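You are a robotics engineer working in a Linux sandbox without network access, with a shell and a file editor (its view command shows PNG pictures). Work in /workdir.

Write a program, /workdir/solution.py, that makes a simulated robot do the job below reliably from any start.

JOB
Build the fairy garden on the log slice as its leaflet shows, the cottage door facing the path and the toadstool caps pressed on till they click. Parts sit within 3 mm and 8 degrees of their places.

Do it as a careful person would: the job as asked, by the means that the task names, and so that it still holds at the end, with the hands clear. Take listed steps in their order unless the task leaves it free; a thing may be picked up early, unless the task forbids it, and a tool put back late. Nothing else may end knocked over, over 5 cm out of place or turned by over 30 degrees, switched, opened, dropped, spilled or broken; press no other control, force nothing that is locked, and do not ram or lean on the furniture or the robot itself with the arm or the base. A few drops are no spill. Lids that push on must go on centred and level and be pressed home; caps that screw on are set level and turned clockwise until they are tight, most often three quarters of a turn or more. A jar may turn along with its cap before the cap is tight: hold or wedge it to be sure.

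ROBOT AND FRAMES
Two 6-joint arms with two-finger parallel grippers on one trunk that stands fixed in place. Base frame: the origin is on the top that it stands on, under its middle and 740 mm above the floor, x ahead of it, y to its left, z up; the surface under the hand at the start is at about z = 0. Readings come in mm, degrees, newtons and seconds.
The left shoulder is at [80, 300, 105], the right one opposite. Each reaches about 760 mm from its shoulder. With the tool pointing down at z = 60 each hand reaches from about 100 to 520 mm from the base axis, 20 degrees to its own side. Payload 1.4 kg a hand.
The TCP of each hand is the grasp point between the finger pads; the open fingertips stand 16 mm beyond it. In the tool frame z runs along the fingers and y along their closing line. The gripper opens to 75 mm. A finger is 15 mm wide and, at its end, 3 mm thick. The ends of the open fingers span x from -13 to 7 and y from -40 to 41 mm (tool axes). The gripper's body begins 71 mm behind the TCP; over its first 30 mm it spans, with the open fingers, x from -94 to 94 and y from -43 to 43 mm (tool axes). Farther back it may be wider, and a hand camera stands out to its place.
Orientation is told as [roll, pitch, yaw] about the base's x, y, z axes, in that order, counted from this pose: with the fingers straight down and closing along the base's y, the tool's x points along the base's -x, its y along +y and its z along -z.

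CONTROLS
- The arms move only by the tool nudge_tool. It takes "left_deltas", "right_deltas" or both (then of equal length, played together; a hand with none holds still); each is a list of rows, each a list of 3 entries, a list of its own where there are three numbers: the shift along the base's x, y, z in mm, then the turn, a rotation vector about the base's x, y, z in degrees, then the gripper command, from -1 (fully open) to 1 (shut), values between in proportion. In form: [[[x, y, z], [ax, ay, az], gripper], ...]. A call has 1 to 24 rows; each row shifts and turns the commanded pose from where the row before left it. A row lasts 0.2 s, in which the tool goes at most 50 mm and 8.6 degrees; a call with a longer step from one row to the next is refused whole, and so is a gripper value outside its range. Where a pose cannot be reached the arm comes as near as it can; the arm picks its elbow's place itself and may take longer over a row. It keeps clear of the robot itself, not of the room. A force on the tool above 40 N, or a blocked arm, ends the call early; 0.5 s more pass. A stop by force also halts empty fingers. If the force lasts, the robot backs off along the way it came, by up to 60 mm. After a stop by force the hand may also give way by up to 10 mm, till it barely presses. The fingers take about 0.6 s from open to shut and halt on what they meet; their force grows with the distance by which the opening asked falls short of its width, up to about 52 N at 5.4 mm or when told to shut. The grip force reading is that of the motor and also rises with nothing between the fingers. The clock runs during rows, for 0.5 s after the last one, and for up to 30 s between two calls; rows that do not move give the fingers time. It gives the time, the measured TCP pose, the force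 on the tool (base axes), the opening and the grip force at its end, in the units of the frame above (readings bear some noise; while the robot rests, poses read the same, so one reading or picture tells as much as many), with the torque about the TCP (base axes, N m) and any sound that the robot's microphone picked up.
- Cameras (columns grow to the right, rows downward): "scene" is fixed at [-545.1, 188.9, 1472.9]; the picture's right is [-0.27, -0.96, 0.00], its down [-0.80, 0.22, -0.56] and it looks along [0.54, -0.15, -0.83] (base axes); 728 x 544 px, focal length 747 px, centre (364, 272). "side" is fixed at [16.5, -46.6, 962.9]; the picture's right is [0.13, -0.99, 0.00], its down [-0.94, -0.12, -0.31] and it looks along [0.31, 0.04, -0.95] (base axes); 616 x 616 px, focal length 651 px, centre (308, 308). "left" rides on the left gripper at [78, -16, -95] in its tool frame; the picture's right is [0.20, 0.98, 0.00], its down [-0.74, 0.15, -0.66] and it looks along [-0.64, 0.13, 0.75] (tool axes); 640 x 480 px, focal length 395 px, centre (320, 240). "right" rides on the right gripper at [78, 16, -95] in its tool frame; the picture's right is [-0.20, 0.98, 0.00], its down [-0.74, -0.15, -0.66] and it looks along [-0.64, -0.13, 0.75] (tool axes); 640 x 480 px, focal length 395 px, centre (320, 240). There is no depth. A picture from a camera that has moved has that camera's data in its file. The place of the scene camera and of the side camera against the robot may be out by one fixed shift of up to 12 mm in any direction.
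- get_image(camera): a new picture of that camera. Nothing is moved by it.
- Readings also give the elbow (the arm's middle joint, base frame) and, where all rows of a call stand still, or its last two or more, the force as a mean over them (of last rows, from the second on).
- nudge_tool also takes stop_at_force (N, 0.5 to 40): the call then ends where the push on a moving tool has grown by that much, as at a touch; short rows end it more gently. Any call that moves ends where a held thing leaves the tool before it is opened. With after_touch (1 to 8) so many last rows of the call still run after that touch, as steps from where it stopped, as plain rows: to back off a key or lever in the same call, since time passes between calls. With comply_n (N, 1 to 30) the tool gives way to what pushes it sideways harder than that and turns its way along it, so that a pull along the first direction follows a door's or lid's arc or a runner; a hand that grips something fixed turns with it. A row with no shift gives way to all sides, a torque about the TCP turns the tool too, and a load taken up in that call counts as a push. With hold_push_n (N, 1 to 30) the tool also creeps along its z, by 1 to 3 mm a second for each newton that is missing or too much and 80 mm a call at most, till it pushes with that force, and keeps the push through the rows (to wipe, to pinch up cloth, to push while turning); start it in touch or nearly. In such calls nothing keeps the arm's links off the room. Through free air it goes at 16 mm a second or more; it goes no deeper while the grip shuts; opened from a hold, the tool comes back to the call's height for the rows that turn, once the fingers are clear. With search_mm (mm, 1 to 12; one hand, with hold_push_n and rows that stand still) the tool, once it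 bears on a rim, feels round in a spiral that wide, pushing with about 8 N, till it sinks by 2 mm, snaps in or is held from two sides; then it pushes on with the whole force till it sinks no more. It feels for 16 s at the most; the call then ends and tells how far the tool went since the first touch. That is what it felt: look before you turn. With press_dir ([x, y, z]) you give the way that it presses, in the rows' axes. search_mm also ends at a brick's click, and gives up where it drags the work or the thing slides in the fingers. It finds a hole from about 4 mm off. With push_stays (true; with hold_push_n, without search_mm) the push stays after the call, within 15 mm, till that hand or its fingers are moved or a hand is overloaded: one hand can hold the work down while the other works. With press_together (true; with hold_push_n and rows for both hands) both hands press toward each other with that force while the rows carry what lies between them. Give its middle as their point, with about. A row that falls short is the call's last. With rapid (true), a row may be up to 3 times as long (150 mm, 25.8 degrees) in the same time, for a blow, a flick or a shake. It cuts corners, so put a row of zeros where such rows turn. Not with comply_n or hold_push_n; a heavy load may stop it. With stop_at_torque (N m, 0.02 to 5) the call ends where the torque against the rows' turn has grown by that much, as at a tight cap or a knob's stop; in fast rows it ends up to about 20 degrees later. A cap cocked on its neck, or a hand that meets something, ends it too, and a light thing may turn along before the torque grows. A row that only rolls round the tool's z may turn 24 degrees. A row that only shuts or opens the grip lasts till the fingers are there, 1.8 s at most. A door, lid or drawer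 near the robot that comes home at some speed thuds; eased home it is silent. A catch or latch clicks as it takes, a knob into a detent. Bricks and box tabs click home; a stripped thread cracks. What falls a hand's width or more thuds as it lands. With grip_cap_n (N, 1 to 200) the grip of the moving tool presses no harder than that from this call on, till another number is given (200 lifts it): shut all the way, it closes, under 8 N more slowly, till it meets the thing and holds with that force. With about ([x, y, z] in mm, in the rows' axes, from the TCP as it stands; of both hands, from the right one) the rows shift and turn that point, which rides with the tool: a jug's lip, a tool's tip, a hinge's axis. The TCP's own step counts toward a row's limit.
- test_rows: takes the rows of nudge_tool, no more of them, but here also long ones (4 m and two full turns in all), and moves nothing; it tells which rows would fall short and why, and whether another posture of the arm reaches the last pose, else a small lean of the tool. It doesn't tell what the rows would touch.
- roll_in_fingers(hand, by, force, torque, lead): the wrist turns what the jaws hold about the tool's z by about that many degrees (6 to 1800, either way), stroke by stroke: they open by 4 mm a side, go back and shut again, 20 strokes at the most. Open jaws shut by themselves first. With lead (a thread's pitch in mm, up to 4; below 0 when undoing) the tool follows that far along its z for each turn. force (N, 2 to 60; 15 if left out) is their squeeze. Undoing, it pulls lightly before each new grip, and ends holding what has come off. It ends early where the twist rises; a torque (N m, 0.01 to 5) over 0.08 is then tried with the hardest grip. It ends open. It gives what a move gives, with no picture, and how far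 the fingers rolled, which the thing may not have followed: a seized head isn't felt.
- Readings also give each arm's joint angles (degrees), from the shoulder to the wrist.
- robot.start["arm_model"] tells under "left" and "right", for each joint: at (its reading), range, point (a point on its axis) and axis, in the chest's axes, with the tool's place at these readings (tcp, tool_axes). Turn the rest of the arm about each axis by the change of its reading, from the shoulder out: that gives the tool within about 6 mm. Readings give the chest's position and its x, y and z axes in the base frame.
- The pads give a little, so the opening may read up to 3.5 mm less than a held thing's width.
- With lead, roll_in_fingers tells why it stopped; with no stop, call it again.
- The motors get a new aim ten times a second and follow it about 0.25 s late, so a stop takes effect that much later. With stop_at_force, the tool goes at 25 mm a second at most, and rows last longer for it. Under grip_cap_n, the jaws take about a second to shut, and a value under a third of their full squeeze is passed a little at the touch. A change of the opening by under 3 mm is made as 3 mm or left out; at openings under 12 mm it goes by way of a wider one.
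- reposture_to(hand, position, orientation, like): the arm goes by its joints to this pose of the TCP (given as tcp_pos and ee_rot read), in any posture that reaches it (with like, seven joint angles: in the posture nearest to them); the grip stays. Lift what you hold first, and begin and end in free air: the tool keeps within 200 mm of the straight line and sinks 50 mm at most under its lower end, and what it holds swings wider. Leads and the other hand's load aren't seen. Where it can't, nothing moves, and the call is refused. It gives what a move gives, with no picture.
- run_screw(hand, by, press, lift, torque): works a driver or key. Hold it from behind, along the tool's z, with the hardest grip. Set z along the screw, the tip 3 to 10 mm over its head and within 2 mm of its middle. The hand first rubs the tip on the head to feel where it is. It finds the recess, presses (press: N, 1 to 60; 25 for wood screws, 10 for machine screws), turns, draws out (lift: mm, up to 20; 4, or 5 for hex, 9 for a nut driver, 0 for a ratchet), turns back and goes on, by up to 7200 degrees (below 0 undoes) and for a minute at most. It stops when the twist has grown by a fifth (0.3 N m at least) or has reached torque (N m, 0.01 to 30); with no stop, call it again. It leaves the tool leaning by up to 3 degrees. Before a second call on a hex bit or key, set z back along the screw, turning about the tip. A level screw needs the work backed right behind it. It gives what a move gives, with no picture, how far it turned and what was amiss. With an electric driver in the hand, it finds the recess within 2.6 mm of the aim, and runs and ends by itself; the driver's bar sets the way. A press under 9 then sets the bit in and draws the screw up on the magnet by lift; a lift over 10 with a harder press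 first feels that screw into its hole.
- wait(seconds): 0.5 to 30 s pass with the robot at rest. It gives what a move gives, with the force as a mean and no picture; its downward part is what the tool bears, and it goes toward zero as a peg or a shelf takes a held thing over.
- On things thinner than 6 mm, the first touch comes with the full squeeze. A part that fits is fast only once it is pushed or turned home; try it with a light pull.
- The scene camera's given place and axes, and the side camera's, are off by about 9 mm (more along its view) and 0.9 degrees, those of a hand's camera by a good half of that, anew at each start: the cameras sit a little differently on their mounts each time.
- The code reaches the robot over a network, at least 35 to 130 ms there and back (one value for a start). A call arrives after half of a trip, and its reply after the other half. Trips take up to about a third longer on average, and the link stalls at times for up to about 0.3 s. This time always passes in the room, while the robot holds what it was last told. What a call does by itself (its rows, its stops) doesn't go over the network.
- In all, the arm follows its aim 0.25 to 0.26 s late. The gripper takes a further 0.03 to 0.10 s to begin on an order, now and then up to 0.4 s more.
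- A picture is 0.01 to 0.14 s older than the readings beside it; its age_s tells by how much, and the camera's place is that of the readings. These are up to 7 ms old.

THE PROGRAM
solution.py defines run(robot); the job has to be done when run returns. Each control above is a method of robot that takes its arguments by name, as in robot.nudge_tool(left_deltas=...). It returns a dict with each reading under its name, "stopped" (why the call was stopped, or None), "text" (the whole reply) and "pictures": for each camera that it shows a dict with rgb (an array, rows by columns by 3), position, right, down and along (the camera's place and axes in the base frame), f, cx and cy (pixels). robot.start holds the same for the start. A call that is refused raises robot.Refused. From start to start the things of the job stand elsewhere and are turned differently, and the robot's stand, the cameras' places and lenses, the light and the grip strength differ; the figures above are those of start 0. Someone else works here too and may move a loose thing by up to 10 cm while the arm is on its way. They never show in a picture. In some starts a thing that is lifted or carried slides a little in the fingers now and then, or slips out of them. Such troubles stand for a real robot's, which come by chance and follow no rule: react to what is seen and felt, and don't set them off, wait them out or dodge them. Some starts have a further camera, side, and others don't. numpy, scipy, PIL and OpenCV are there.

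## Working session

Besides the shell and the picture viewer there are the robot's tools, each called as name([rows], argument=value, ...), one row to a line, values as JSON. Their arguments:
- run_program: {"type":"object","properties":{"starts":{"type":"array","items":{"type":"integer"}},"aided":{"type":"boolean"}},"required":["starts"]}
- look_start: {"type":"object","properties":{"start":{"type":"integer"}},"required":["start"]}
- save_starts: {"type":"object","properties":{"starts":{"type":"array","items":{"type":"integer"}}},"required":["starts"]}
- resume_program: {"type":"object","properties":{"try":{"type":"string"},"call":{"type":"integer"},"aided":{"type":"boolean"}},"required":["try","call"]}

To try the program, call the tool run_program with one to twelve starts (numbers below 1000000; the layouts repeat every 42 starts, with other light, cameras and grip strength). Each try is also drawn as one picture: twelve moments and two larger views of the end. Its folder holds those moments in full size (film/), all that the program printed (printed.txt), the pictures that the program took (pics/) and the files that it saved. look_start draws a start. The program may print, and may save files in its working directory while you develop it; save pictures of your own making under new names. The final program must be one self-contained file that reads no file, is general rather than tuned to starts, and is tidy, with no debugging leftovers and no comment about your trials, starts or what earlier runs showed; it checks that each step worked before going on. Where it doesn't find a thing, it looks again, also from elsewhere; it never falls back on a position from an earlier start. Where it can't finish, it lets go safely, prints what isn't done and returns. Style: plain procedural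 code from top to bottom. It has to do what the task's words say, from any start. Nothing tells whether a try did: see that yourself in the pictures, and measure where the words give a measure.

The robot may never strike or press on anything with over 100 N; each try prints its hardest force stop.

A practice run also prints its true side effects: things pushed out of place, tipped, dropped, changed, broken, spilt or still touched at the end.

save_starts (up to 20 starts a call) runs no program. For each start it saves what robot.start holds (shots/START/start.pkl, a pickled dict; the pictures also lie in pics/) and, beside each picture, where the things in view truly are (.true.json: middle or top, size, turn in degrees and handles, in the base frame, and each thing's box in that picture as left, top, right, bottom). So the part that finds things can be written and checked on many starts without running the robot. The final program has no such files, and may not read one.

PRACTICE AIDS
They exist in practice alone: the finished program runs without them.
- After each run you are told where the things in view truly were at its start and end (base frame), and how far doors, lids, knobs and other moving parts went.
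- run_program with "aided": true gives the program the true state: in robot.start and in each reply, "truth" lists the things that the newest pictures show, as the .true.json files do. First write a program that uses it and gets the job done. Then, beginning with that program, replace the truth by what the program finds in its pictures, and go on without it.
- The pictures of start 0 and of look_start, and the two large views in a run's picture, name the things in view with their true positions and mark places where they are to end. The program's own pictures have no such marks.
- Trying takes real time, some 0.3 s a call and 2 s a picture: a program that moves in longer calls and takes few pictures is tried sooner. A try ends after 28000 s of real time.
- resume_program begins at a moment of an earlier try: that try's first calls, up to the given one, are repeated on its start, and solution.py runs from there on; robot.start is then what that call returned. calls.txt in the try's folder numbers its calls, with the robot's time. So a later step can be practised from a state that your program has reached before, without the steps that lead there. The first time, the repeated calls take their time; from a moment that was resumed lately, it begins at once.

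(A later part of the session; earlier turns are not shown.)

```bash
cd /workdir && cat src/p5.py
```

```text
# ---------------------------------------------------------------- views, and what they tell of the arms

GOOD_FIT = 0.25


def joints_now(job, hand):
    turn = Rotation.from_euler("xyz", job["reply"][hand + "_ee_rot"], degrees=True).as_rotvec(degrees=True)
    return solve_joints(hand, frame(turn, job["reply"][hand + "_tcp_pos"]) @ DOWN)


def opening_now(job, hand):
    return job["reply"][hand + "_grip_width"]


def tool_now(job, hand):
    return true_tool(hand, joints_now(job, hand), job["errors"][hand])


def view_of(rgb, focal):
    smooth = cv2.GaussianBlur(rgb, (0, 0), 0.6)
    centre = (np.array(rgb.shape[1::-1]) - 1) / 2
    return {"smooth": smooth, "bins": colour_bins(smooth), "focal": focal, "centre": centre}


def take_view(job, hand):
    """A new picture from a hand's camera, once the arm has stopped swinging, with the camera's pose."""
    for _ in range(5):
        joints = joints_now(job, hand)
        job["reply"] = job["robot"].wait(seconds=0.5)
        if abs(joints_now(job, hand) - joints).max() < 0.2:
            break
    picture = job["robot"].get_image(camera=hand)["pictures"][hand]
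    joints = joints_now(job, hand)
    view = {**view_of(picture["rgb"], picture["f"]), "hand": hand, "joints": joints,
            "camera": true_camera(hand, joints, job["errors"][hand]), "opening": opening_now(job, hand),
            "other joints": joints_now(job, OTHER[hand])}
    job["views"].append(view)
    return view


def hide_robot(job, view):
    """Marks the pixels that show the robot or what it holds, and the picture's border, as hidden."""
    hand, other = view["hand"], OTHER[view["hand"]]
    mask = np.ones(view["bins"].shape, np.uint8)
    mask[3:round(0.85 * len(mask)), 3:-3] = 0
    tool = inverse(true_mount(hand, job["errors"][hand]))
    paint(view, mask, [corners for _, corners in finger_pieces(view["opening"], 62)], tool)
    if job["load"] and job["load"]["hand"] == hand:
        paint(view, mask, SHAPES[job["load"]["kind"]]["pieces"], tool @ job["load"]["pose"])
    for centres, radii in (arm_balls(hand, view["joints"], job["errors"][hand], np.zeros((0, 4))),
                           arm_balls(other, view["other joints"], job["errors"][other], hand_balls(other, 75)),
                           (MAST_BALLS[:, :3], MAST_BALLS[:, 3])):
        for centre, radius in zip(carry(inverse(view["camera"]), centres), radii):
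            if centre[2] > 2 * radius:
                pixel = project(view, centre).astype(int).tolist()
                cv2.circle(mask, pixel, int(radius * view["focal"] / centre[2]), 1, -1)
    view["bins"][mask > 0] = HIDDEN
    return view


def look(job, hand):
    return hide_robot(job, take_view(job, hand))


def find_mount(job, hand):
    """Finds how the camera sits on its hand, from the open fingers in the mean of its pictures."""
    views = [view for view in job["views"] if view["hand"] == hand]
    view = view_of(np.uint8(np.mean([view["smooth"] for view in views], 0)), views[0]["focal"])
    view["bins"][round(0.8 * len(view["bins"])):] = HIDDEN
    pieces = finger_pieces(np.mean([view["opening"] for view in views]), 42)
    shape = solid([placed(piece, inverse(CAMERA_MOUNT[hand])) for piece in pieces])
    starts = [match_colours(view, shape, shifted(depth * Z), [], 20)[2] for depth in range(-15, 16, 5)]
    covariance = np.diag([0.3, 0.3, 0.3, 6, 6, 6]) ** 2
    fits = [fit_edges(view, shape, np.eye(4), [], np.eye(4), covariance, start, 8) for start in starts]
    fit = max(fits, key=lambda fit: fit["edges"])
    say("mount", hand, twist(inverse(fit["pose"])), fit["edges"], fit["count"])
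    if fit["edges"] < 0.3:
        raise Setback("the " + hand + " fingers weren't found in their camera's pictures")
    job["errors"][hand][MOUNT] = job["usual errors"][hand][MOUNT] = twist(inverse(fit["pose"]))


def sighting_slopes(job, view, thing, pivot):
    """How a thing's pose in a view, about the pivot, depends on the arms' errors and the landmarks' places."""
    hand, errors = view["hand"], job["errors"][view["hand"]]
    if "slopes" not in view:
        cameras = np.array([true_camera(hand, view["joints"], errors + change) for change in 0.01 * np.eye(24)])
        view["slopes"] = twist(inverse(true_camera(hand, view["joints"], errors)) @ cameras).T / 0.01
    slopes = np.zeros((6, 48 + 3 * len(job["landmarks"])))
    slopes[:, 24 * HANDS.index(hand):][:, :24] = -adjoint(inverse(pivot)) @ view["slopes"]
    slopes[2:5, 48 + 3 * thing["number"]:][:, :3] = np.eye(3)
    return slopes


def sighting_noise(pivot):
    """What the model of the arm leaves unexplained in a single view, in degrees and mm."""
    return np.repeat([0.2, 0.5 + 0.0015 * length(pivot[:3, 3])], 3)


def add_sighting(job, view, thing, fit):
    noise = sighting_noise(fit["pivot"])
    strengths, ways = np.linalg.eigh(fit["information"] * np.outer(noise, noise))
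    strengths = np.maximum(strengths, 1e-6)
    weights = np.sqrt(strengths / (1 + strengths))
    root = weights[:, None] * ways.T / noise
    job["sightings"].append({
        "hand": view["hand"], "joints": view["joints"], "thing": thing, "root": root,
        "before": inverse(fit["pivot"]), "after": inverse(fit["pose"]) @ fit["pivot"],
        "offset": weights / strengths * (ways.T @ (fit["pull"] * noise)),
        "slopes": root @ sighting_slopes(job, view, thing, fit["pivot"])})
    adjust(job)


def misfits_of(job):
    """How far each sighting is from what the arms' errors and the landmarks' places imply, in units of its noise."""
    misfits = np.zeros((len(job["sightings"]), 6))
    for hand in HANDS:
        rows = [row for row, sighting in enumerate(job["sightings"]) if sighting["hand"] == hand]
        if rows:
            joints, before, after, roots, offsets = (np.array([job["sightings"][row][key] for row in rows])
                                                     for key in ("joints", "before", "after", "root", "offset"))
            poses = np.array([job["sightings"][row]["thing"]["pose"] for row in rows])
            changes = twist(before @ inverse(true_camera(hand, joints, job["errors"][hand])) @ poses @ after)
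            misfits[rows] = (roots @ changes[..., None])[..., 0] - offsets
    return misfits


def adjust(job):
    """Brings the arms' errors and the landmarks' places into line with all sightings."""
    count = len(job["landmarks"])
    stiffness = np.concatenate([ERROR_SPREAD] * 2 + [thing["doubt"] for thing in job["landmarks"]]) ** -2.0
    slopes = np.zeros((6 * len(job["sightings"]), len(stiffness)))
    for row, sighting in enumerate(job["sightings"]):
        slopes[6 * row:6 * row + 6, :sighting["slopes"].shape[1]] = sighting["slopes"]
    for _ in range(4):
        misfits = misfits_of(job)
        weighted = slopes.T * np.repeat(1 / (1 + (misfits ** 2).sum(1) / 12), 6)
        job["covariance"] = np.linalg.inv(weighted @ slopes + np.diag(stiffness))
        strayed = np.append([job["errors"][hand] - job["usual errors"][hand] for hand in HANDS], np.zeros(3 * count))
        step = -job["covariance"] @ (weighted @ misfits.ravel() + stiffness * strayed)
        for hand, change in zip(HANDS, step[:48].reshape(2, -1)):
            job["errors"][hand] += change
        turns, shifts = np.split(step[48:].reshape(-1, 3), [1], 1)
        middles = np.reshape([middle_of(thing) for thing in job["landmarks"]], (-1, 3))
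        for thing, move in zip(job["landmarks"], frame(turns * Z, middles + shifts @ [X, Y]) @ shifted(-middles)):
            thing["pose"] = move @ thing["pose"]
        if abs(slopes @ step).max(initial=0) < 1:
            break
    for hand in HANDS:
        views = [view for view in job["views"] if view["hand"] == hand]
        joints = np.reshape([view["joints"] for view in views], (-1, 6))
        for view, camera in zip(views, true_camera(hand, joints, job["errors"][hand])):
            view["camera"] = camera


# ---------------------------------------------------------------- things

def middle_of(thing):
    return carry(thing["pose"], [SHAPES[thing["kind"]]["middle"]])[0]


def things_of(job, kind):
    return [thing for thing in job["things"] if thing["kind"] == kind]


def place_on(thing, x, y, z, turn):
    return thing["pose"] @ frame(turn * Z, (x, y, z))


def add_thing(job, kind, pose, doubt):
    """Enters a thing at rest, doubt mm from this pose. It remains a landmark also after it has left its place."""
    thing = {"kind": kind, "pose": pose, "number": len(job["landmarks"]), "doubt": (5, doubt, doubt)}
    job["landmarks"].append(thing)
    job["things"].append(thing)
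    adjust(job)
    return thing


def forget(job, thing):
    job["things"] = [other for other in job["things"] if other is not thing]


def scene_for(job, view, thing):
    """The other things that lie near the line of sight to this one, in the camera's frame."""
    shape, back, scene = SHAPES[thing["kind"]], inverse(view["camera"]), []
    way = unit(middle_of(thing) - view["camera"][:3, 3])
    for other in job["things"]:
        aside = length(np.cross(way, middle_of(other) - view["camera"][:3, 3]))
        if other is not thing and aside < shape["radius"] + SHAPES[other["kind"]]["radius"]:
            scene.append((SHAPES[other["kind"]], back @ other["pose"]))
    return scene


def view_worth(view, kind, pose):
    """How well a view would show such a thing: the share of it that is in the picture, and less from afar."""
    points = carry(inverse(view["camera"]) @ pose, SHAPES[kind]["skin"][::10])
    if points[:, 2].min() < 30:
        return 0
    return np.mean(bins_at(view, project(view, points)) != HIDDEN) ** 2 * 300 / points[:, 2].mean()


def best_views(job, kind, pose, count):
    worth = np.array([view_worth(view, kind, pose) for view in job["views"]])
    return [job["views"][index] for index in np.argsort(-worth)[:count] if worth[index] > 0.12]


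def measure(view, kind, pose, others, pivot, covariance):
    """Fits a kind's shape near its expected pose. The fit's quality is high where edges and colours both agree."""
    shape = SHAPES[kind]
    spreads = np.sqrt(np.diag(covariance))
    start = match_colours(view, shape, pose, others, 2 + 3 * spreads[3:].max())[2]
    slack = (1 + np.radians(spreads[:3].max()) * shape["radius"]) * view["focal"] / pivot[2, 3]
    fit = fit_edges(view, shape, pose, others, pivot, covariance, start, np.clip(1.5 * slack, 3, 9))
    score, share, _ = match_colours(view, shape, fit["pose"], others, 0.01)
    return {**fit, "share": share, "quality": fit["edges"] * score / (share + 0.02)}


def sight(job, view, thing):
    """Measures a thing at rest in a view, as far around its expected pose as that is in doubt."""
    back = inverse(view["camera"])
    pivot = back @ shifted(middle_of(thing))
    slopes = sighting_slopes(job, view, thing, pivot)
    covariance = slopes @ job["covariance"] @ slopes.T + np.diag(2 * sighting_noise(pivot)) ** 2
    return measure(view, thing["kind"], back @ thing["pose"], scene_for(job, view, thing), pivot, covariance)


def borne_out(fit):
    """Whether a fit shows a known thing to be there still. In deep shade its edges alone have to do."""
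    return fit["count"] >= 10 and (fit["quality"] > GOOD_FIT or fit["edges"] > 0.55 and fit["quality"] > 0.08)


def mean_quality(fits):
    return sum(fit["quality"] * fit["share"] for fit in fits) / (sum(fit["share"] for fit in fits) + 0.15)


# ---------------------------------------------------------------- finding things

CELL = 5
MAP_X, MAP_Y = np.arange(-250, 900, CELL), np.arange(-850, 851, CELL)
CELLS = grid(MAP_X, MAP_Y, [0])


def bins_of(view, points):
    """The colour bins that a view has for points in the base frame."""
    return bins_at(view, project(view, carry(inverse(view["camera"]), points)))


def covered_by(view, things):
    mask = np.zeros(view["bins"].shape, np.uint8)
    for thing in things:
        paint(view, mask, SHAPES[thing["kind"]]["pieces"], inverse(view["camera"]) @ thing["pose"])
    return mask


def ground_levels(job):
    """For each cell of the map, the height that a loose thing would rest on."""
    levels = np.zeros(len(CELLS))
    for thing in job["things"]:
        if thing["kind"] in TOPS:
            outline = SHAPES[thing["kind"]]["faces"][0]
            local = carry(inverse(thing["pose"]), CELLS + Z)
            levels[(local @ outline[:, :3].T + outline[:, 3] < 0).all(1)] = TOPS[thing["kind"]]
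    return levels


def likely_spots(job, kind, count):
    """The places where the kind's colour stands out most in a patch of its size, apart from known things."""
    shape, colour = SHAPES[kind], COLOUR_NAMES.index(KINDS[kind][0])
    ground = CELLS + np.outer(ground_levels(job), Z)
    known = [thing for thing in job["things"] if kind in TOPS or thing["kind"] not in TOPS]
    bins = np.array([bins_of({**view, "bins": np.where(covered_by(view, known), HIDDEN, view["bins"])},
                             ground + min(shape["middle"][2] + 5, 36) * Z) for view in job["views"]])
    seen = bins != HIDDEN
    share = np.float32((LIKENESS[bins, colour] + seen).sum(0) / (2 * seen.sum(0) + 1)).reshape(len(MAP_X), -1)
    size = np.sqrt(np.ptp(shape["corners"][:, :2], axis=0).prod()) / 3 / CELL
    blobs = cv2.GaussianBlur(share, (0, 0), size) - cv2.GaussianBlur(share, (0, 0), 2.5 * size)
    peaks = np.flatnonzero((blobs >= cv2.dilate(blobs, np.ones((2 * int(size) + 5,) * 2))) & (blobs > 0.04))
    return ground[peaks[np.argsort(-blobs.ravel()[peaks])][:count]]


def rest_poses(kind, spot, step):
    """The ways in which such a thing may rest with its middle over a spot on a level surface."""
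    shape, (_, period, rests) = SHAPES[kind], KINDS[kind]
    poses = []
    for rest in rests:
        turns = np.arange(0, period if rest in (UPRIGHT, UPSIDE_DOWN) else 360, step)
        foot = (*carry(frame(rest), [shape["middle"]])[0, :2], carry(frame(rest), shape["corners"])[:, 2].min())
        poses.extend(shifted(spot) @ turned(Z, turns) @ frame(rest, np.negative(foot)))
    return poses


def level_to(view, matched, pose):
    """The pose moved level so that the camera sees it where it was matched."""
    eye, target = view["camera"][:3, 3], (view["camera"] @ matched)[:3, 3]
    return shifted(eye + (target - eye) * (pose[2, 3] - eye[2]) / (target[2] - eye[2]) - pose[:3, 3]) @ pose


def upright_bonus(pose):
    return 0.06 * (pose[2, 2] > 0.99)


def rank_poses(job, kind, poses, reach):
    """The best score and the poses that the colours bear out best: all are tried in one view, a few in others too."""
    totals, shares = np.zeros(len(poses)), np.full(len(poses), 0.1)
    chosen, poses = range(len(poses)), list(poses)
    for number, view in enumerate(best_views(job, kind, poses[0], 4)):
        others = scene_for(job, view, {"kind": kind, "pose": poses[0]})
        for index in chosen:
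            pose = inverse(view["camera"]) @ poses[index]
            score, share, matched = match_colours(view, SHAPES[kind], pose, others, reach)
            totals[index] += score
            shares[index] += share
            if number == 0:
                poses[index] = level_to(view, matched, poses[index])
        chosen = sorted(chosen, key=lambda index: -totals[index] / shares[index] - upright_bonus(poses[index]))[:12]
    return totals[chosen[0]] / shares[chosen[0]], [poses[index] for index in chosen]


def choose_pose(job, kind, poses):
    """Lets the edges decide between the first few poses that differ clearly."""
    distinct = []
    for pose in poses:
        if all(length(twist(inverse(other) @ pose)[:3]) > 40 for other in distinct):
            distinct.append(pose)
    if len(distinct) == 1 or kind == "slice":
        return distinct[0]
    views, marks = best_views(job, kind, poses[0], 3), []
    for pose in distinct[:5]:
        thing, covariance = {"kind": kind, "pose": pose}, np.diag([0.3, 0.3, 6, 3, 3, 0.7]) ** 2
        marks.append(upright_bonus(pose) + mean_quality([
            measure(view, kind, inverse(view["camera"]) @ pose, scene_for(job, view, thing),
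                    inverse(view["camera"]) @ shifted(middle_of(thing)), covariance) for view in views]))
    say("choose", np.array(marks), [twist(p)[:3].round().tolist() for p in distinct[:5]])
    return distinct[np.argmax(marks)]


def confirm(job, kind, pose):
    """Enters a thing near this pose, if its shape fits in the views that should show it."""
    known = {key: list(job[key]) for key in ("landmarks", "things", "sightings")}
    thing, fits = add_thing(job, kind, pose, 15), []
    for view in best_views(job, kind, pose, 8):
        fits.append(sight(job, view, thing))
        if fits[-1]["quality"] > GOOD_FIT and fits[-1]["share"] > 0.35:
            add_sighting(job, view, thing, fits[-1])
    say("confirm", kind, middle_of(thing), mean_quality(fits), np.array([f["quality"] for f in fits]))
    if mean_quality(fits) < GOOD_FIT:
        job.update(known)
        adjust(job)


def vacant(job, kind, pose):
    """Whether such a thing could be here without running into the mast or a known thing."""
    middle = middle_of({"kind": kind, "pose": pose})
    inner = (middle + carry(pose, SHAPES[kind]["skin"][::10])) / 2
    for thing in job["things"]:
        faces = SHAPES[thing["kind"]]["faces"]
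        heights = faces[..., :3] @ carry(inverse(thing["pose"]), inner).T + faces[..., 3:]
        if (heights < 0).all(1).any(0).mean() > 0.3 or length(middle - middle_of(thing)) < 10:
            return False
    return length(middle[:2]) > 60


def lacking(job, kind):
    return COUNTS[kind] - len(things_of(job, kind)) - bool(job["load"] and job["load"]["kind"] == kind)


def identify(job, kind, groups, reach):
    """Tries groups of poses, one group to a place, and enters the things of the kind that turn out to be there."""
    ranked = sorted((rank_poses(job, kind, poses, reach) for poses in groups), key=lambda pair: -pair[0])
    say(kind, [(round(float(s), 2), *p[0][:2, 3].round().tolist()) for s, p in ranked])
    for score, poses in ranked:
        if score > 0.35 and lacking(job, kind) and vacant(job, kind, poses[0]):
            confirm(job, kind, choose_pose(job, kind, poses))


def search(job, kinds):
    """Looks in the present views for the things that are lacking, first in the holes that take them."""
    for kind in kinds:
        if lacking(job, kind):
            sockets = [[place_on(thing, *socket)] for thing in job["things"]
                       for socket in SOCKETS.get(thing["kind"], {}).get(kind, [])]
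            identify(job, kind, sockets, 5)
        if lacking(job, kind):
            spots = likely_spots(job, kind, lacking(job, kind) + 5)
            groups = [rest_poses(kind, spot, 6 if kind in TOPS else 15) for spot in spots]
            identify(job, kind, groups, max(18, 0.42 * SHAPES[kind]["radius"]))


def leaflet_heights(job, cells, standing):
    """How high the cells can be taken where the leaflet, the nearest broad thing, leans away from the slice."""
    _, labels, sizes, _ = cv2.connectedComponentsWithStats(np.uint8(standing))
    offsets = (cells - middle_of(things_of(job, "slice")[0]))[..., :2]
    broad = offsets[standing & (sizes[labels, cv2.CC_STAT_AREA] > 300)]
    nearest = length(broad).min(initial=1e3)
    depths = offsets @ unit(broad[length(broad) < nearest + 15].sum(0)) - nearest
    return np.where((length(offsets) < nearest + 150) & (depths > -10), 50 + depths / 0.3, np.inf)


def map_clutter(job):
    """Points on all else that stands about: columns as high as they hide the bare table from every view."""
    cells = CELLS.reshape(len(MAP_X), -1, 3)[::2, ::2]
    views = []
    for view in job["views"]:
        bare = np.uint8(cv2.blur(LIKENESS[view["bins"], COLOUR_NAMES.index("table")], (5, 5)) > 0.3)
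        bare |= cv2.dilate(covered_by(view, job["things"]), np.ones((9, 9))) & (view["bins"] != HIDDEN)
        bare = cv2.morphologyEx(bare, cv2.MORPH_OPEN, np.ones((7, 7)))
        views.append({**view, "bins": np.where(view["bins"] == HIDDEN, HIDDEN, bare)})
    bins = np.array([bins_of(view, cells) for view in views])
    job["bare cells"] = cells[cv2.erode(np.uint8((bins == 1).any(0)), np.ones((9, 9))) > 0]
    from_feet = np.min([length(cells - SHOULDER[hand] * (1, 1, 0)) for hand in HANDS], 0)
    standing, layers = (bins == 0).any(0) & (from_feet > 130) & (length(cells) > 80), []
    limits = np.minimum(270 + np.maximum(from_feet - 330, 0), leaflet_heights(job, cells, standing))
    for height in range(5, 500, 10):
        standing &= height < limits
        standing[standing] = np.all([bins_of(view, cells[standing] + height * Z) != 1 for view in views], 0)
        layers.append(standing.copy())
    layers = np.array(layers)
    level, row, column = np.nonzero(layers & ~binary_erosion(layers, border_value=1))
    job["clutter"] = cells[row, column] + np.outer(5 + 10 * level, Z)
```

```bash
cd /workdir && cat src/p6.py
```

```text
# ---------------------------------------------------------------- moving

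PARK = np.array([-20, -35, 95, 80, 90, 0.0])
JOINT_LEVERS = np.array([7, 7, 6, 4.5, 3.5, 2])
SPHERE = np.unique(unit(grid(*[(-3, -1, 1, 3)] * 3)).round(6), axis=0)


def nudge(job, hand, steps):
    """Plays steps of the tool, each a turn and a shift in the base's axes, and counts the clicks that are heard."""
    grip = float(np.clip(1 - job["asked opening"][hand] / 37.5, -1, 1))
    rows = [[step[3:].tolist(), step[:3].tolist(), grip] for step in np.asarray(steps, float)]
    try:
        reply = job["reply"] = job["robot"].nudge_tool(**{hand + "_deltas": rows})
    except job["robot"].Refused as refusal:
        raise Setback(f"a move was refused: {refusal}")
    job["clicks"] += "snap" in reply["text"]
    if "heard" in reply["text"]: say("heard", reply["text"].split("heard")[1][:60])
    if reply["stopped"] or any("out of reach" in key for key in reply):
        raise Setback(f"a move of the {hand} hand ended early: {reply['stopped'] or 'out of reach'}")


def set_opening(job, hand, opening):
    job["asked opening"][hand] = opening
    nudge(job, hand, np.zeros((4, 6)))


def steps_through(hand, joints):
    tools = read_tool(hand, joints)
    return np.c_[twist(tools[1:] @ inverse(tools[:-1]))[:, :3], np.diff(tools[:, :3, 3], axis=0)]


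def eased(rows):
    """The shares of a way that are covered after each row, starting and ending gently."""
    return (1 - np.cos(np.linspace(0, np.pi, int(rows) + 3))) / 2


def glide(job, hand, goal):
    """Moves along a straight line of the joints."""
    start = joints_now(job, hand)
    steps = steps_through(hand, np.linspace(start, goal, 31))
    rows = 48 * max(length(steps[:, :3]).max() / 8.2, length(steps[:, 3:]).max() / 45)
    legs = int(rows / 22) + 1
    for leg in range(legs):
        nudge(job, hand, steps_through(hand, start + np.outer((leg + eased(rows / legs)) / legs, goal - start)))


def move_tool(job, hand, tool):
    """Moves the tool slowly along a short, straight line."""
    goal = joints_for(hand, tool, job["errors"][hand])
    if joint_room(goal) < 0:
        raise Setback(f"a pose is out of the {hand} arm's reach")
    step = steps_through(hand, np.array([joints_now(job, hand), goal]))[0]
    nudge(job, hand, np.outer(np.diff(eased(length(step * (3, 3, 3, 1, 1, 1)) / 7)), step))


def obstacles_for(job, hand, but=None):
    """A tree of points on everything that the arm has to keep clear of, with the other arm parked."""
    other = OTHER[hand]
    centres, radii = arm_balls(other, PARK, job["errors"][other], hand_balls(other, 75)[::2])
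    balls = np.concatenate([np.c_[centres, radii], MAST_BALLS])
    shells = (balls[:, None, :3] + balls[:, None, 3:] * SPHERE).reshape(-1, 3)
    skins = [carry(thing["pose"], SHAPES[thing["kind"]]["skin"]) for thing in job["things"] if thing is not but]
    return cKDTree(np.concatenate([shells, job["clutter"], *skins]), balanced_tree=False)


def gaps_of(job, hand, joints, in_hand, obstacles):
    """The arm's balls, and how far each stays from the table, the obstacles and the lower arm, up to 45 mm."""
    centres, radii = arm_balls(hand, joints, job["errors"][hand], in_hand)
    gaps = np.minimum(centres[..., 2] + 2 - radii, 45)
    for chosen in (radii < 15, radii >= 15):
        distances = obstacles.query(centres[..., chosen, :], distance_upper_bound=45 + radii[chosen].max())[0]
        gaps[..., chosen] = np.minimum(gaps[..., chosen], distances - radii[chosen])
    count = len(in_hand)
    own = length(centres[..., :count, None, :] - centres[..., None, -9:, :]) - radii[-9:]
    gaps[..., :count] = np.minimum(gaps[..., :count], own.min(-1) - radii[:count])
    return centres[..., :-3, :], radii[:-3], gaps[..., :-3]


def balls_in_hand(job, hand):
    """The balls of the hand as it is now, with those of its load."""
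    balls = hand_balls(hand, opening_now(job, hand))
    if job["load"] and job["load"]["hand"] == hand:
        skin = SHAPES[job["load"]["kind"]]["skin"]
        points = carry(job["load"]["pose"], skin[::len(skin) // 40])
        balls = np.concatenate([balls, np.c_[points, np.full(len(points), 4)]])
    return balls


def robot_allows(job, hand, path):
    """Asks the robot whether it can follow this path of the joints without meeting itself."""
    count = 24 // (len(path) - 1)
    joints = [path[:1]] + [np.linspace(first, second, count + 1)[1:] for first, second in zip(path, path[1:])]
    rows = [[step[3:].tolist(), step[:3].tolist(), -1] for step in steps_through(hand, np.concatenate(joints))]
    try:
        text = job["robot"].test_rows(**{hand + "_deltas": rows})["text"]
    except job["robot"].Refused:
        return False
    if "fall short" in text: say("veto", hand, path, text)
    return "fall short" not in text


def way_points(job, hand, ends):
    """Postures that a path may pass through: the two ends, raised and folded versions of them, and mixtures."""
    raised = solve_joints(hand, shifted(np.outer((25, 55, 100), Z))[:, None] @ read_tool(hand, ends)).reshape(-1, 6)
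    folded = np.where([0, 1, 1, 1, 1, 0], PARK, ends)
    stops = np.concatenate([ends, raised, np.linspace(ends, folded, 5)[1:].reshape(-1, 6)])
    stops = stops[np.append([True, True], joint_room(stops[2:]) > 3)]
    pairs = stops[job["random"].integers(len(stops), size=(2, 60))]
    mixed = pairs[0] + job["random"].random((60, 6)) * (pairs[1] - pairs[0]) + job["random"].normal(0, 6, (60, 6))
    return np.concatenate([stops, mixed[joint_room(mixed) > 3]])


def find_path(job, hand, goal):
    """The shortest path through way points that keeps 20 mm clear, or at least gains room from its ends on."""
    obstacles, in_hand = obstacles_for(job, hand), balls_in_hand(job, hand)
    stops = way_points(job, hand, np.array([joints_now(job, hand), goal]))
    end_centres, _, end_gaps = gaps_of(job, hand, stops[:2], in_hand, obstacles)

    def free(joints):
        centres, _, gaps = gaps_of(job, hand, joints, in_hand, obstacles)
        needed = np.minimum((end_gaps[:, None] - 2 + 0.15 * length(centres - end_centres[:, None])).min(0), 20)
        return (gaps > needed).all(1) & (centres[..., 2].min(1) > min(end_centres[..., 2].min() - 3, 80))

    stops = stops[free(stops)]
    spans = length((stops[:, None] - stops) * JOINT_LEVERS)
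    costs, cleared = spans + 250, set()
    for _ in range(200):
        before = dijkstra(costs, indices=0, return_predecessors=True)[1]
        route = [1]
        while route[0] > 0:
            route.insert(0, before[route[0]])
        if route[0] < 0:
            break
        for count, leg in enumerate(zip(route, route[1:]), 2):
            line = np.linspace(*stops[list(leg)], int(spans[leg] / 12) + 4)
            if leg not in cleared and not (free(line[2::4]).all() and free(line).all()
                                           and robot_allows(job, hand, stops[route[:count]])):
                costs[leg] = costs[leg[::-1]] = np.inf
                break
            cleared.add(leg)
        else:
            return stops[route[1:]]
    raise Setback(f"the {hand} arm found no free way")


def travel(job, hand, goal):
    """Takes an arm round all obstacles to a posture, after parking the other arm."""
    for arm, posture in ((OTHER[hand], PARK), (hand, goal)):
        if abs(joints_now(job, arm) - posture).max() > (8 if arm != hand else 0.5):
            path = find_path(job, arm, posture)
            say("travel", arm, path.round())
            for stop in path:
                glide(job, arm, stop)


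def look_at(job, hands, point, distance, side=Z):
    """Takes a view of a point from a new posture, at about this distance and from about this side."""
    angles = job["random"].uniform((-180, -40, -45), (180, 40, 45), (1500, 3)).T
    ranges = distance * job["random"].uniform(0.85, 1.25, 1500)
    spots = carry(CAMERA_MOUNT["left"], np.outer(ranges, (0, -0.28, 0.96))) * (1, 0, 1)
    tools = frame(np.outer(angles[0], Z), point) @ turned(X, angles[1]) @ turned(Y, angles[2]) @ DOWN @ shifted(-spots)
    options = []
    for hand in hands:
        joints = joints_for(hand, tools, job["errors"][hand])
        able = joint_room(joints) > 6
        joints, eyes = joints[able], (tools[able] @ CAMERA_MOUNT[hand])[:, :3, 3]
        earlier = np.array([PARK] + [view["joints"] for view in job["views"] if view["hand"] == hand])
        costs = angle_between(eyes - point, side) / 25 + length((joints - joints_now(job, hand)) * JOINT_LEVERS) / 500
        costs += 4 * np.exp(-length((joints[:, None] - earlier) * JOINT_LEVERS).min(1) / 200)
        order = np.argsort(costs)[:150]
        obstacles = obstacles_for(job, hand)
        gaps = gaps_of(job, hand, joints[order], balls_in_hand(job, hand), obstacles)[2].min(1)
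        sight_lines = point + unit(eyes[order] - point) * np.linspace(60, 0.8 * distance, 8)[:, None, None]
        costs[order] += 3 * (obstacles.query(sight_lines, distance_upper_bound=12)[0] < 12).any(0)
        options += [(costs[index], hand, joints[index]) for index in order[gaps > 28]]
    if not options:
        raise Setback("no camera can be brought near the place to look at")
    _, hand, joints = min(options, key=lambda option: option[0])
    travel(job, hand, joints)
    return look(job, hand)


# ---------------------------------------------------------------- choosing grasps

# The grips of each kind: height on its axis, turn of the closing line, width, and how far the fingertips go beyond.
GRIPS = {"cottage": [(49, turn, width, 12) for turn, width in ((0, 44), (90, 50), (180, 44), (270, 50))],
         "roof": [(23, 0, 54.6, 12), (12, 90, 66.8, 3)], "pot": [(28, 0, 16.5, 12)], "stem": [(30, 0, 16, 12)],
         "cap": [(6.5, 0, 32, 4.5)], "lantern": [(68, 0, 15.5, 12)],
         "fence": [(33, 90, 52, 12), (36, 0, 6.8, 12)], "arch": [(53, 90, 52, 12), (76, 0, 10, 7)]}
FINGERTIP = 16
FINGER_ROOM = 14
HOVER = 42


def turns_of(kind, pose):
    """The poses in which a thing looks the same as in this one."""
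    return pose @ turned(Z, np.arange(0, 360, KINDS[kind][1]))


def best_tool(job, hand, tools, width, obstacles, care=1.0):
    """The best of these tool poses to come down to and to leave upward again, after its cost."""
    joints = joints_for(hand, shifted(np.outer((0, 14, HOVER), Z))[:, None] @ tools, job["errors"][hand])
    room = joint_room(joints).min(0)
    able = np.flatnonzero((room > 3) & (abs(tools[:, 2, 1]) < 0.12) & (np.ptp(joints, axis=0).max(1) < 35))
    if not len(able):
        return np.inf, None
    in_hand = hand_balls(hand, min(width + FINGER_ROOM, 75))
    _, radii, gaps = gaps_of(job, hand, joints[:, able], in_hand, obstacles)
    margins = 2 + 0.045 * np.hypot(in_hand[:, 0], in_hand[:, 2] - FINGERTIP)
    ratios = gaps.min(0) / np.pad(margins, (0, len(radii) - len(margins)), constant_values=12)
    costs = np.where(ratios.min(1) > care, np.exp(2 - 2 * ratios) @ radii / 12, np.inf) + 2 * np.exp(-room[able] / 8)
    sight_lines = carry(tools[able], np.linspace((3, 0, 16), CAMERA_MOUNT[hand][:3, 3], 12))
    costs += 2 * (obstacles.query(sight_lines[:, 2:], distance_upper_bound=6)[0] < 6).any(1)
    for shunned in job["shunned"][hand]:
        costs += 2 * np.exp(-length(joints[0, able] - shunned) / 25)
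    return costs.min(), tools[able[costs.argmin()]]


def holds_for(kind, poses):
    """Tool poses in a thing's frame that come from above at all these poses of it, the least leaning first."""
    holds = []
    for height, turn, width, deepest in GRIPS[kind]:
        leaning = frame(turn * Z, height * Z) @ turned(Y, np.arange(-180, 180, 3.0)) @ DOWN
        costs, bites = np.full(len(leaning), 1.0 * (width > 60)), np.full(len(leaning), 1.0 * deepest)
        for pose in poses:
            tools = turns_of(kind, pose)[:, None] @ leaning
            tools = tools[tools[..., 2, 2].argmin(0), range(len(leaning))]
            leans = np.degrees(np.arctan2(-tools[:, 2, 0], -tools[:, 2, 2]))
            costs += np.where(abs(leans) < 67, ((leans - 7) / 35) ** 2, np.inf)
            above = tools[:, 2, 3] - carry(pose, SHAPES[kind]["corners"])[:, 2].min()
            bites = np.minimum(bites, (above - 0.8 - 7 * abs(tools[:, 2, 0])) / np.maximum(-tools[:, 2, 2], 0.1))
        holds += [(cost + (deepest - bite) / 8, hold @ shifted((bite - FINGERTIP) * Z), width)
                  for cost, bite, hold in zip(costs, bites, leaning) if cost < np.inf]
    return sorted(holds, key=lambda hold: hold[0])


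def plan_grasp(job, thing, start, goal, ceiling=np.inf):
    """The cheapest grasp with which one hand could take a thing from start to goal; none unless under the ceiling."""
    kind, best = thing["kind"], {"cost": ceiling}
    obstacles = {hand: obstacles_for(job, hand, thing) for hand in HANDS}
    for lean_cost, hold, width in holds_for(kind, (start, goal)):
        for hand in HANDS:
            cost, tools = lean_cost, []
            for pose in (start, goal):
                if cost < best["cost"] - 0.3:
                    more, tool = best_tool(job, hand, turns_of(kind, pose) @ hold, width, obstacles[hand])
                    cost, tools = cost + more, tools + [tool]
            if len(tools) == 2 and cost < best["cost"]:
                best = {"cost": cost, "hand": hand, "width": width, "tool": tools[0], "goal": goal}
    return best


def free_spots(job, thing, goal, count):
    """Bare places on the table with room around them, handy for the arms that are nearest to the thing and goal."""
    cells = job["bare cells"]
    room = obstacles_for(job, "left", thing).query(cells + 20 * Z, distance_upper_bound=130)[0]
    costs = np.where(room > 55, job["random"].normal(0, 15, len(cells)) - 2 * np.minimum(room, 130), np.inf)
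    for pose in (thing["pose"], goal):
        shoulder = min(SHOULDER.values(), key=lambda shoulder: length(shoulder - pose[:3, 3]))
        costs += np.maximum(abs(length((cells - shoulder)[:, :2]) - 330), 50)
    for _ in range(count):
        spot = cells[costs.argmin()]
        costs[length(cells - spot) < 110] = np.inf
        yield spot


def plan_move(job, thing, goal):
    """A grasp that takes a thing to the goal or, where that is awkward, to a stop from which it goes better."""
    kind, start = thing["kind"], thing["pose"]
    best = plan_grasp(job, thing, start, goal)
    total = best["cost"] - 3
    for spot in free_spots(job, thing, goal, 3 * (total > 1.5)):
        stops = rest_poses(kind, spot, 45)
        stops = [stop for stop in stops if stop[2, 2] > 0.99 and start[2, 2] > -0.5] or stops
        stops += [stop for stop in rest_poses(kind, spot, 45) if start[2, 2] < 0.9 and abs(stop[2, 2]) < 0.2
                  and abs(stop[2, :3] @ start[2, :3]) > 0.9]
        for stop in stops:
            second = plan_grasp(job, thing, stop, goal, total - 1)
            if "hand" in second:
                first = plan_grasp(job, thing, start, stop, total - second["cost"])
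                if "hand" in first:
                    best, total = first, first["cost"] + second["cost"] - 1
    if "hand" not in best:
        raise Setback(f"no grasp was found for the {kind}")
    return best
```

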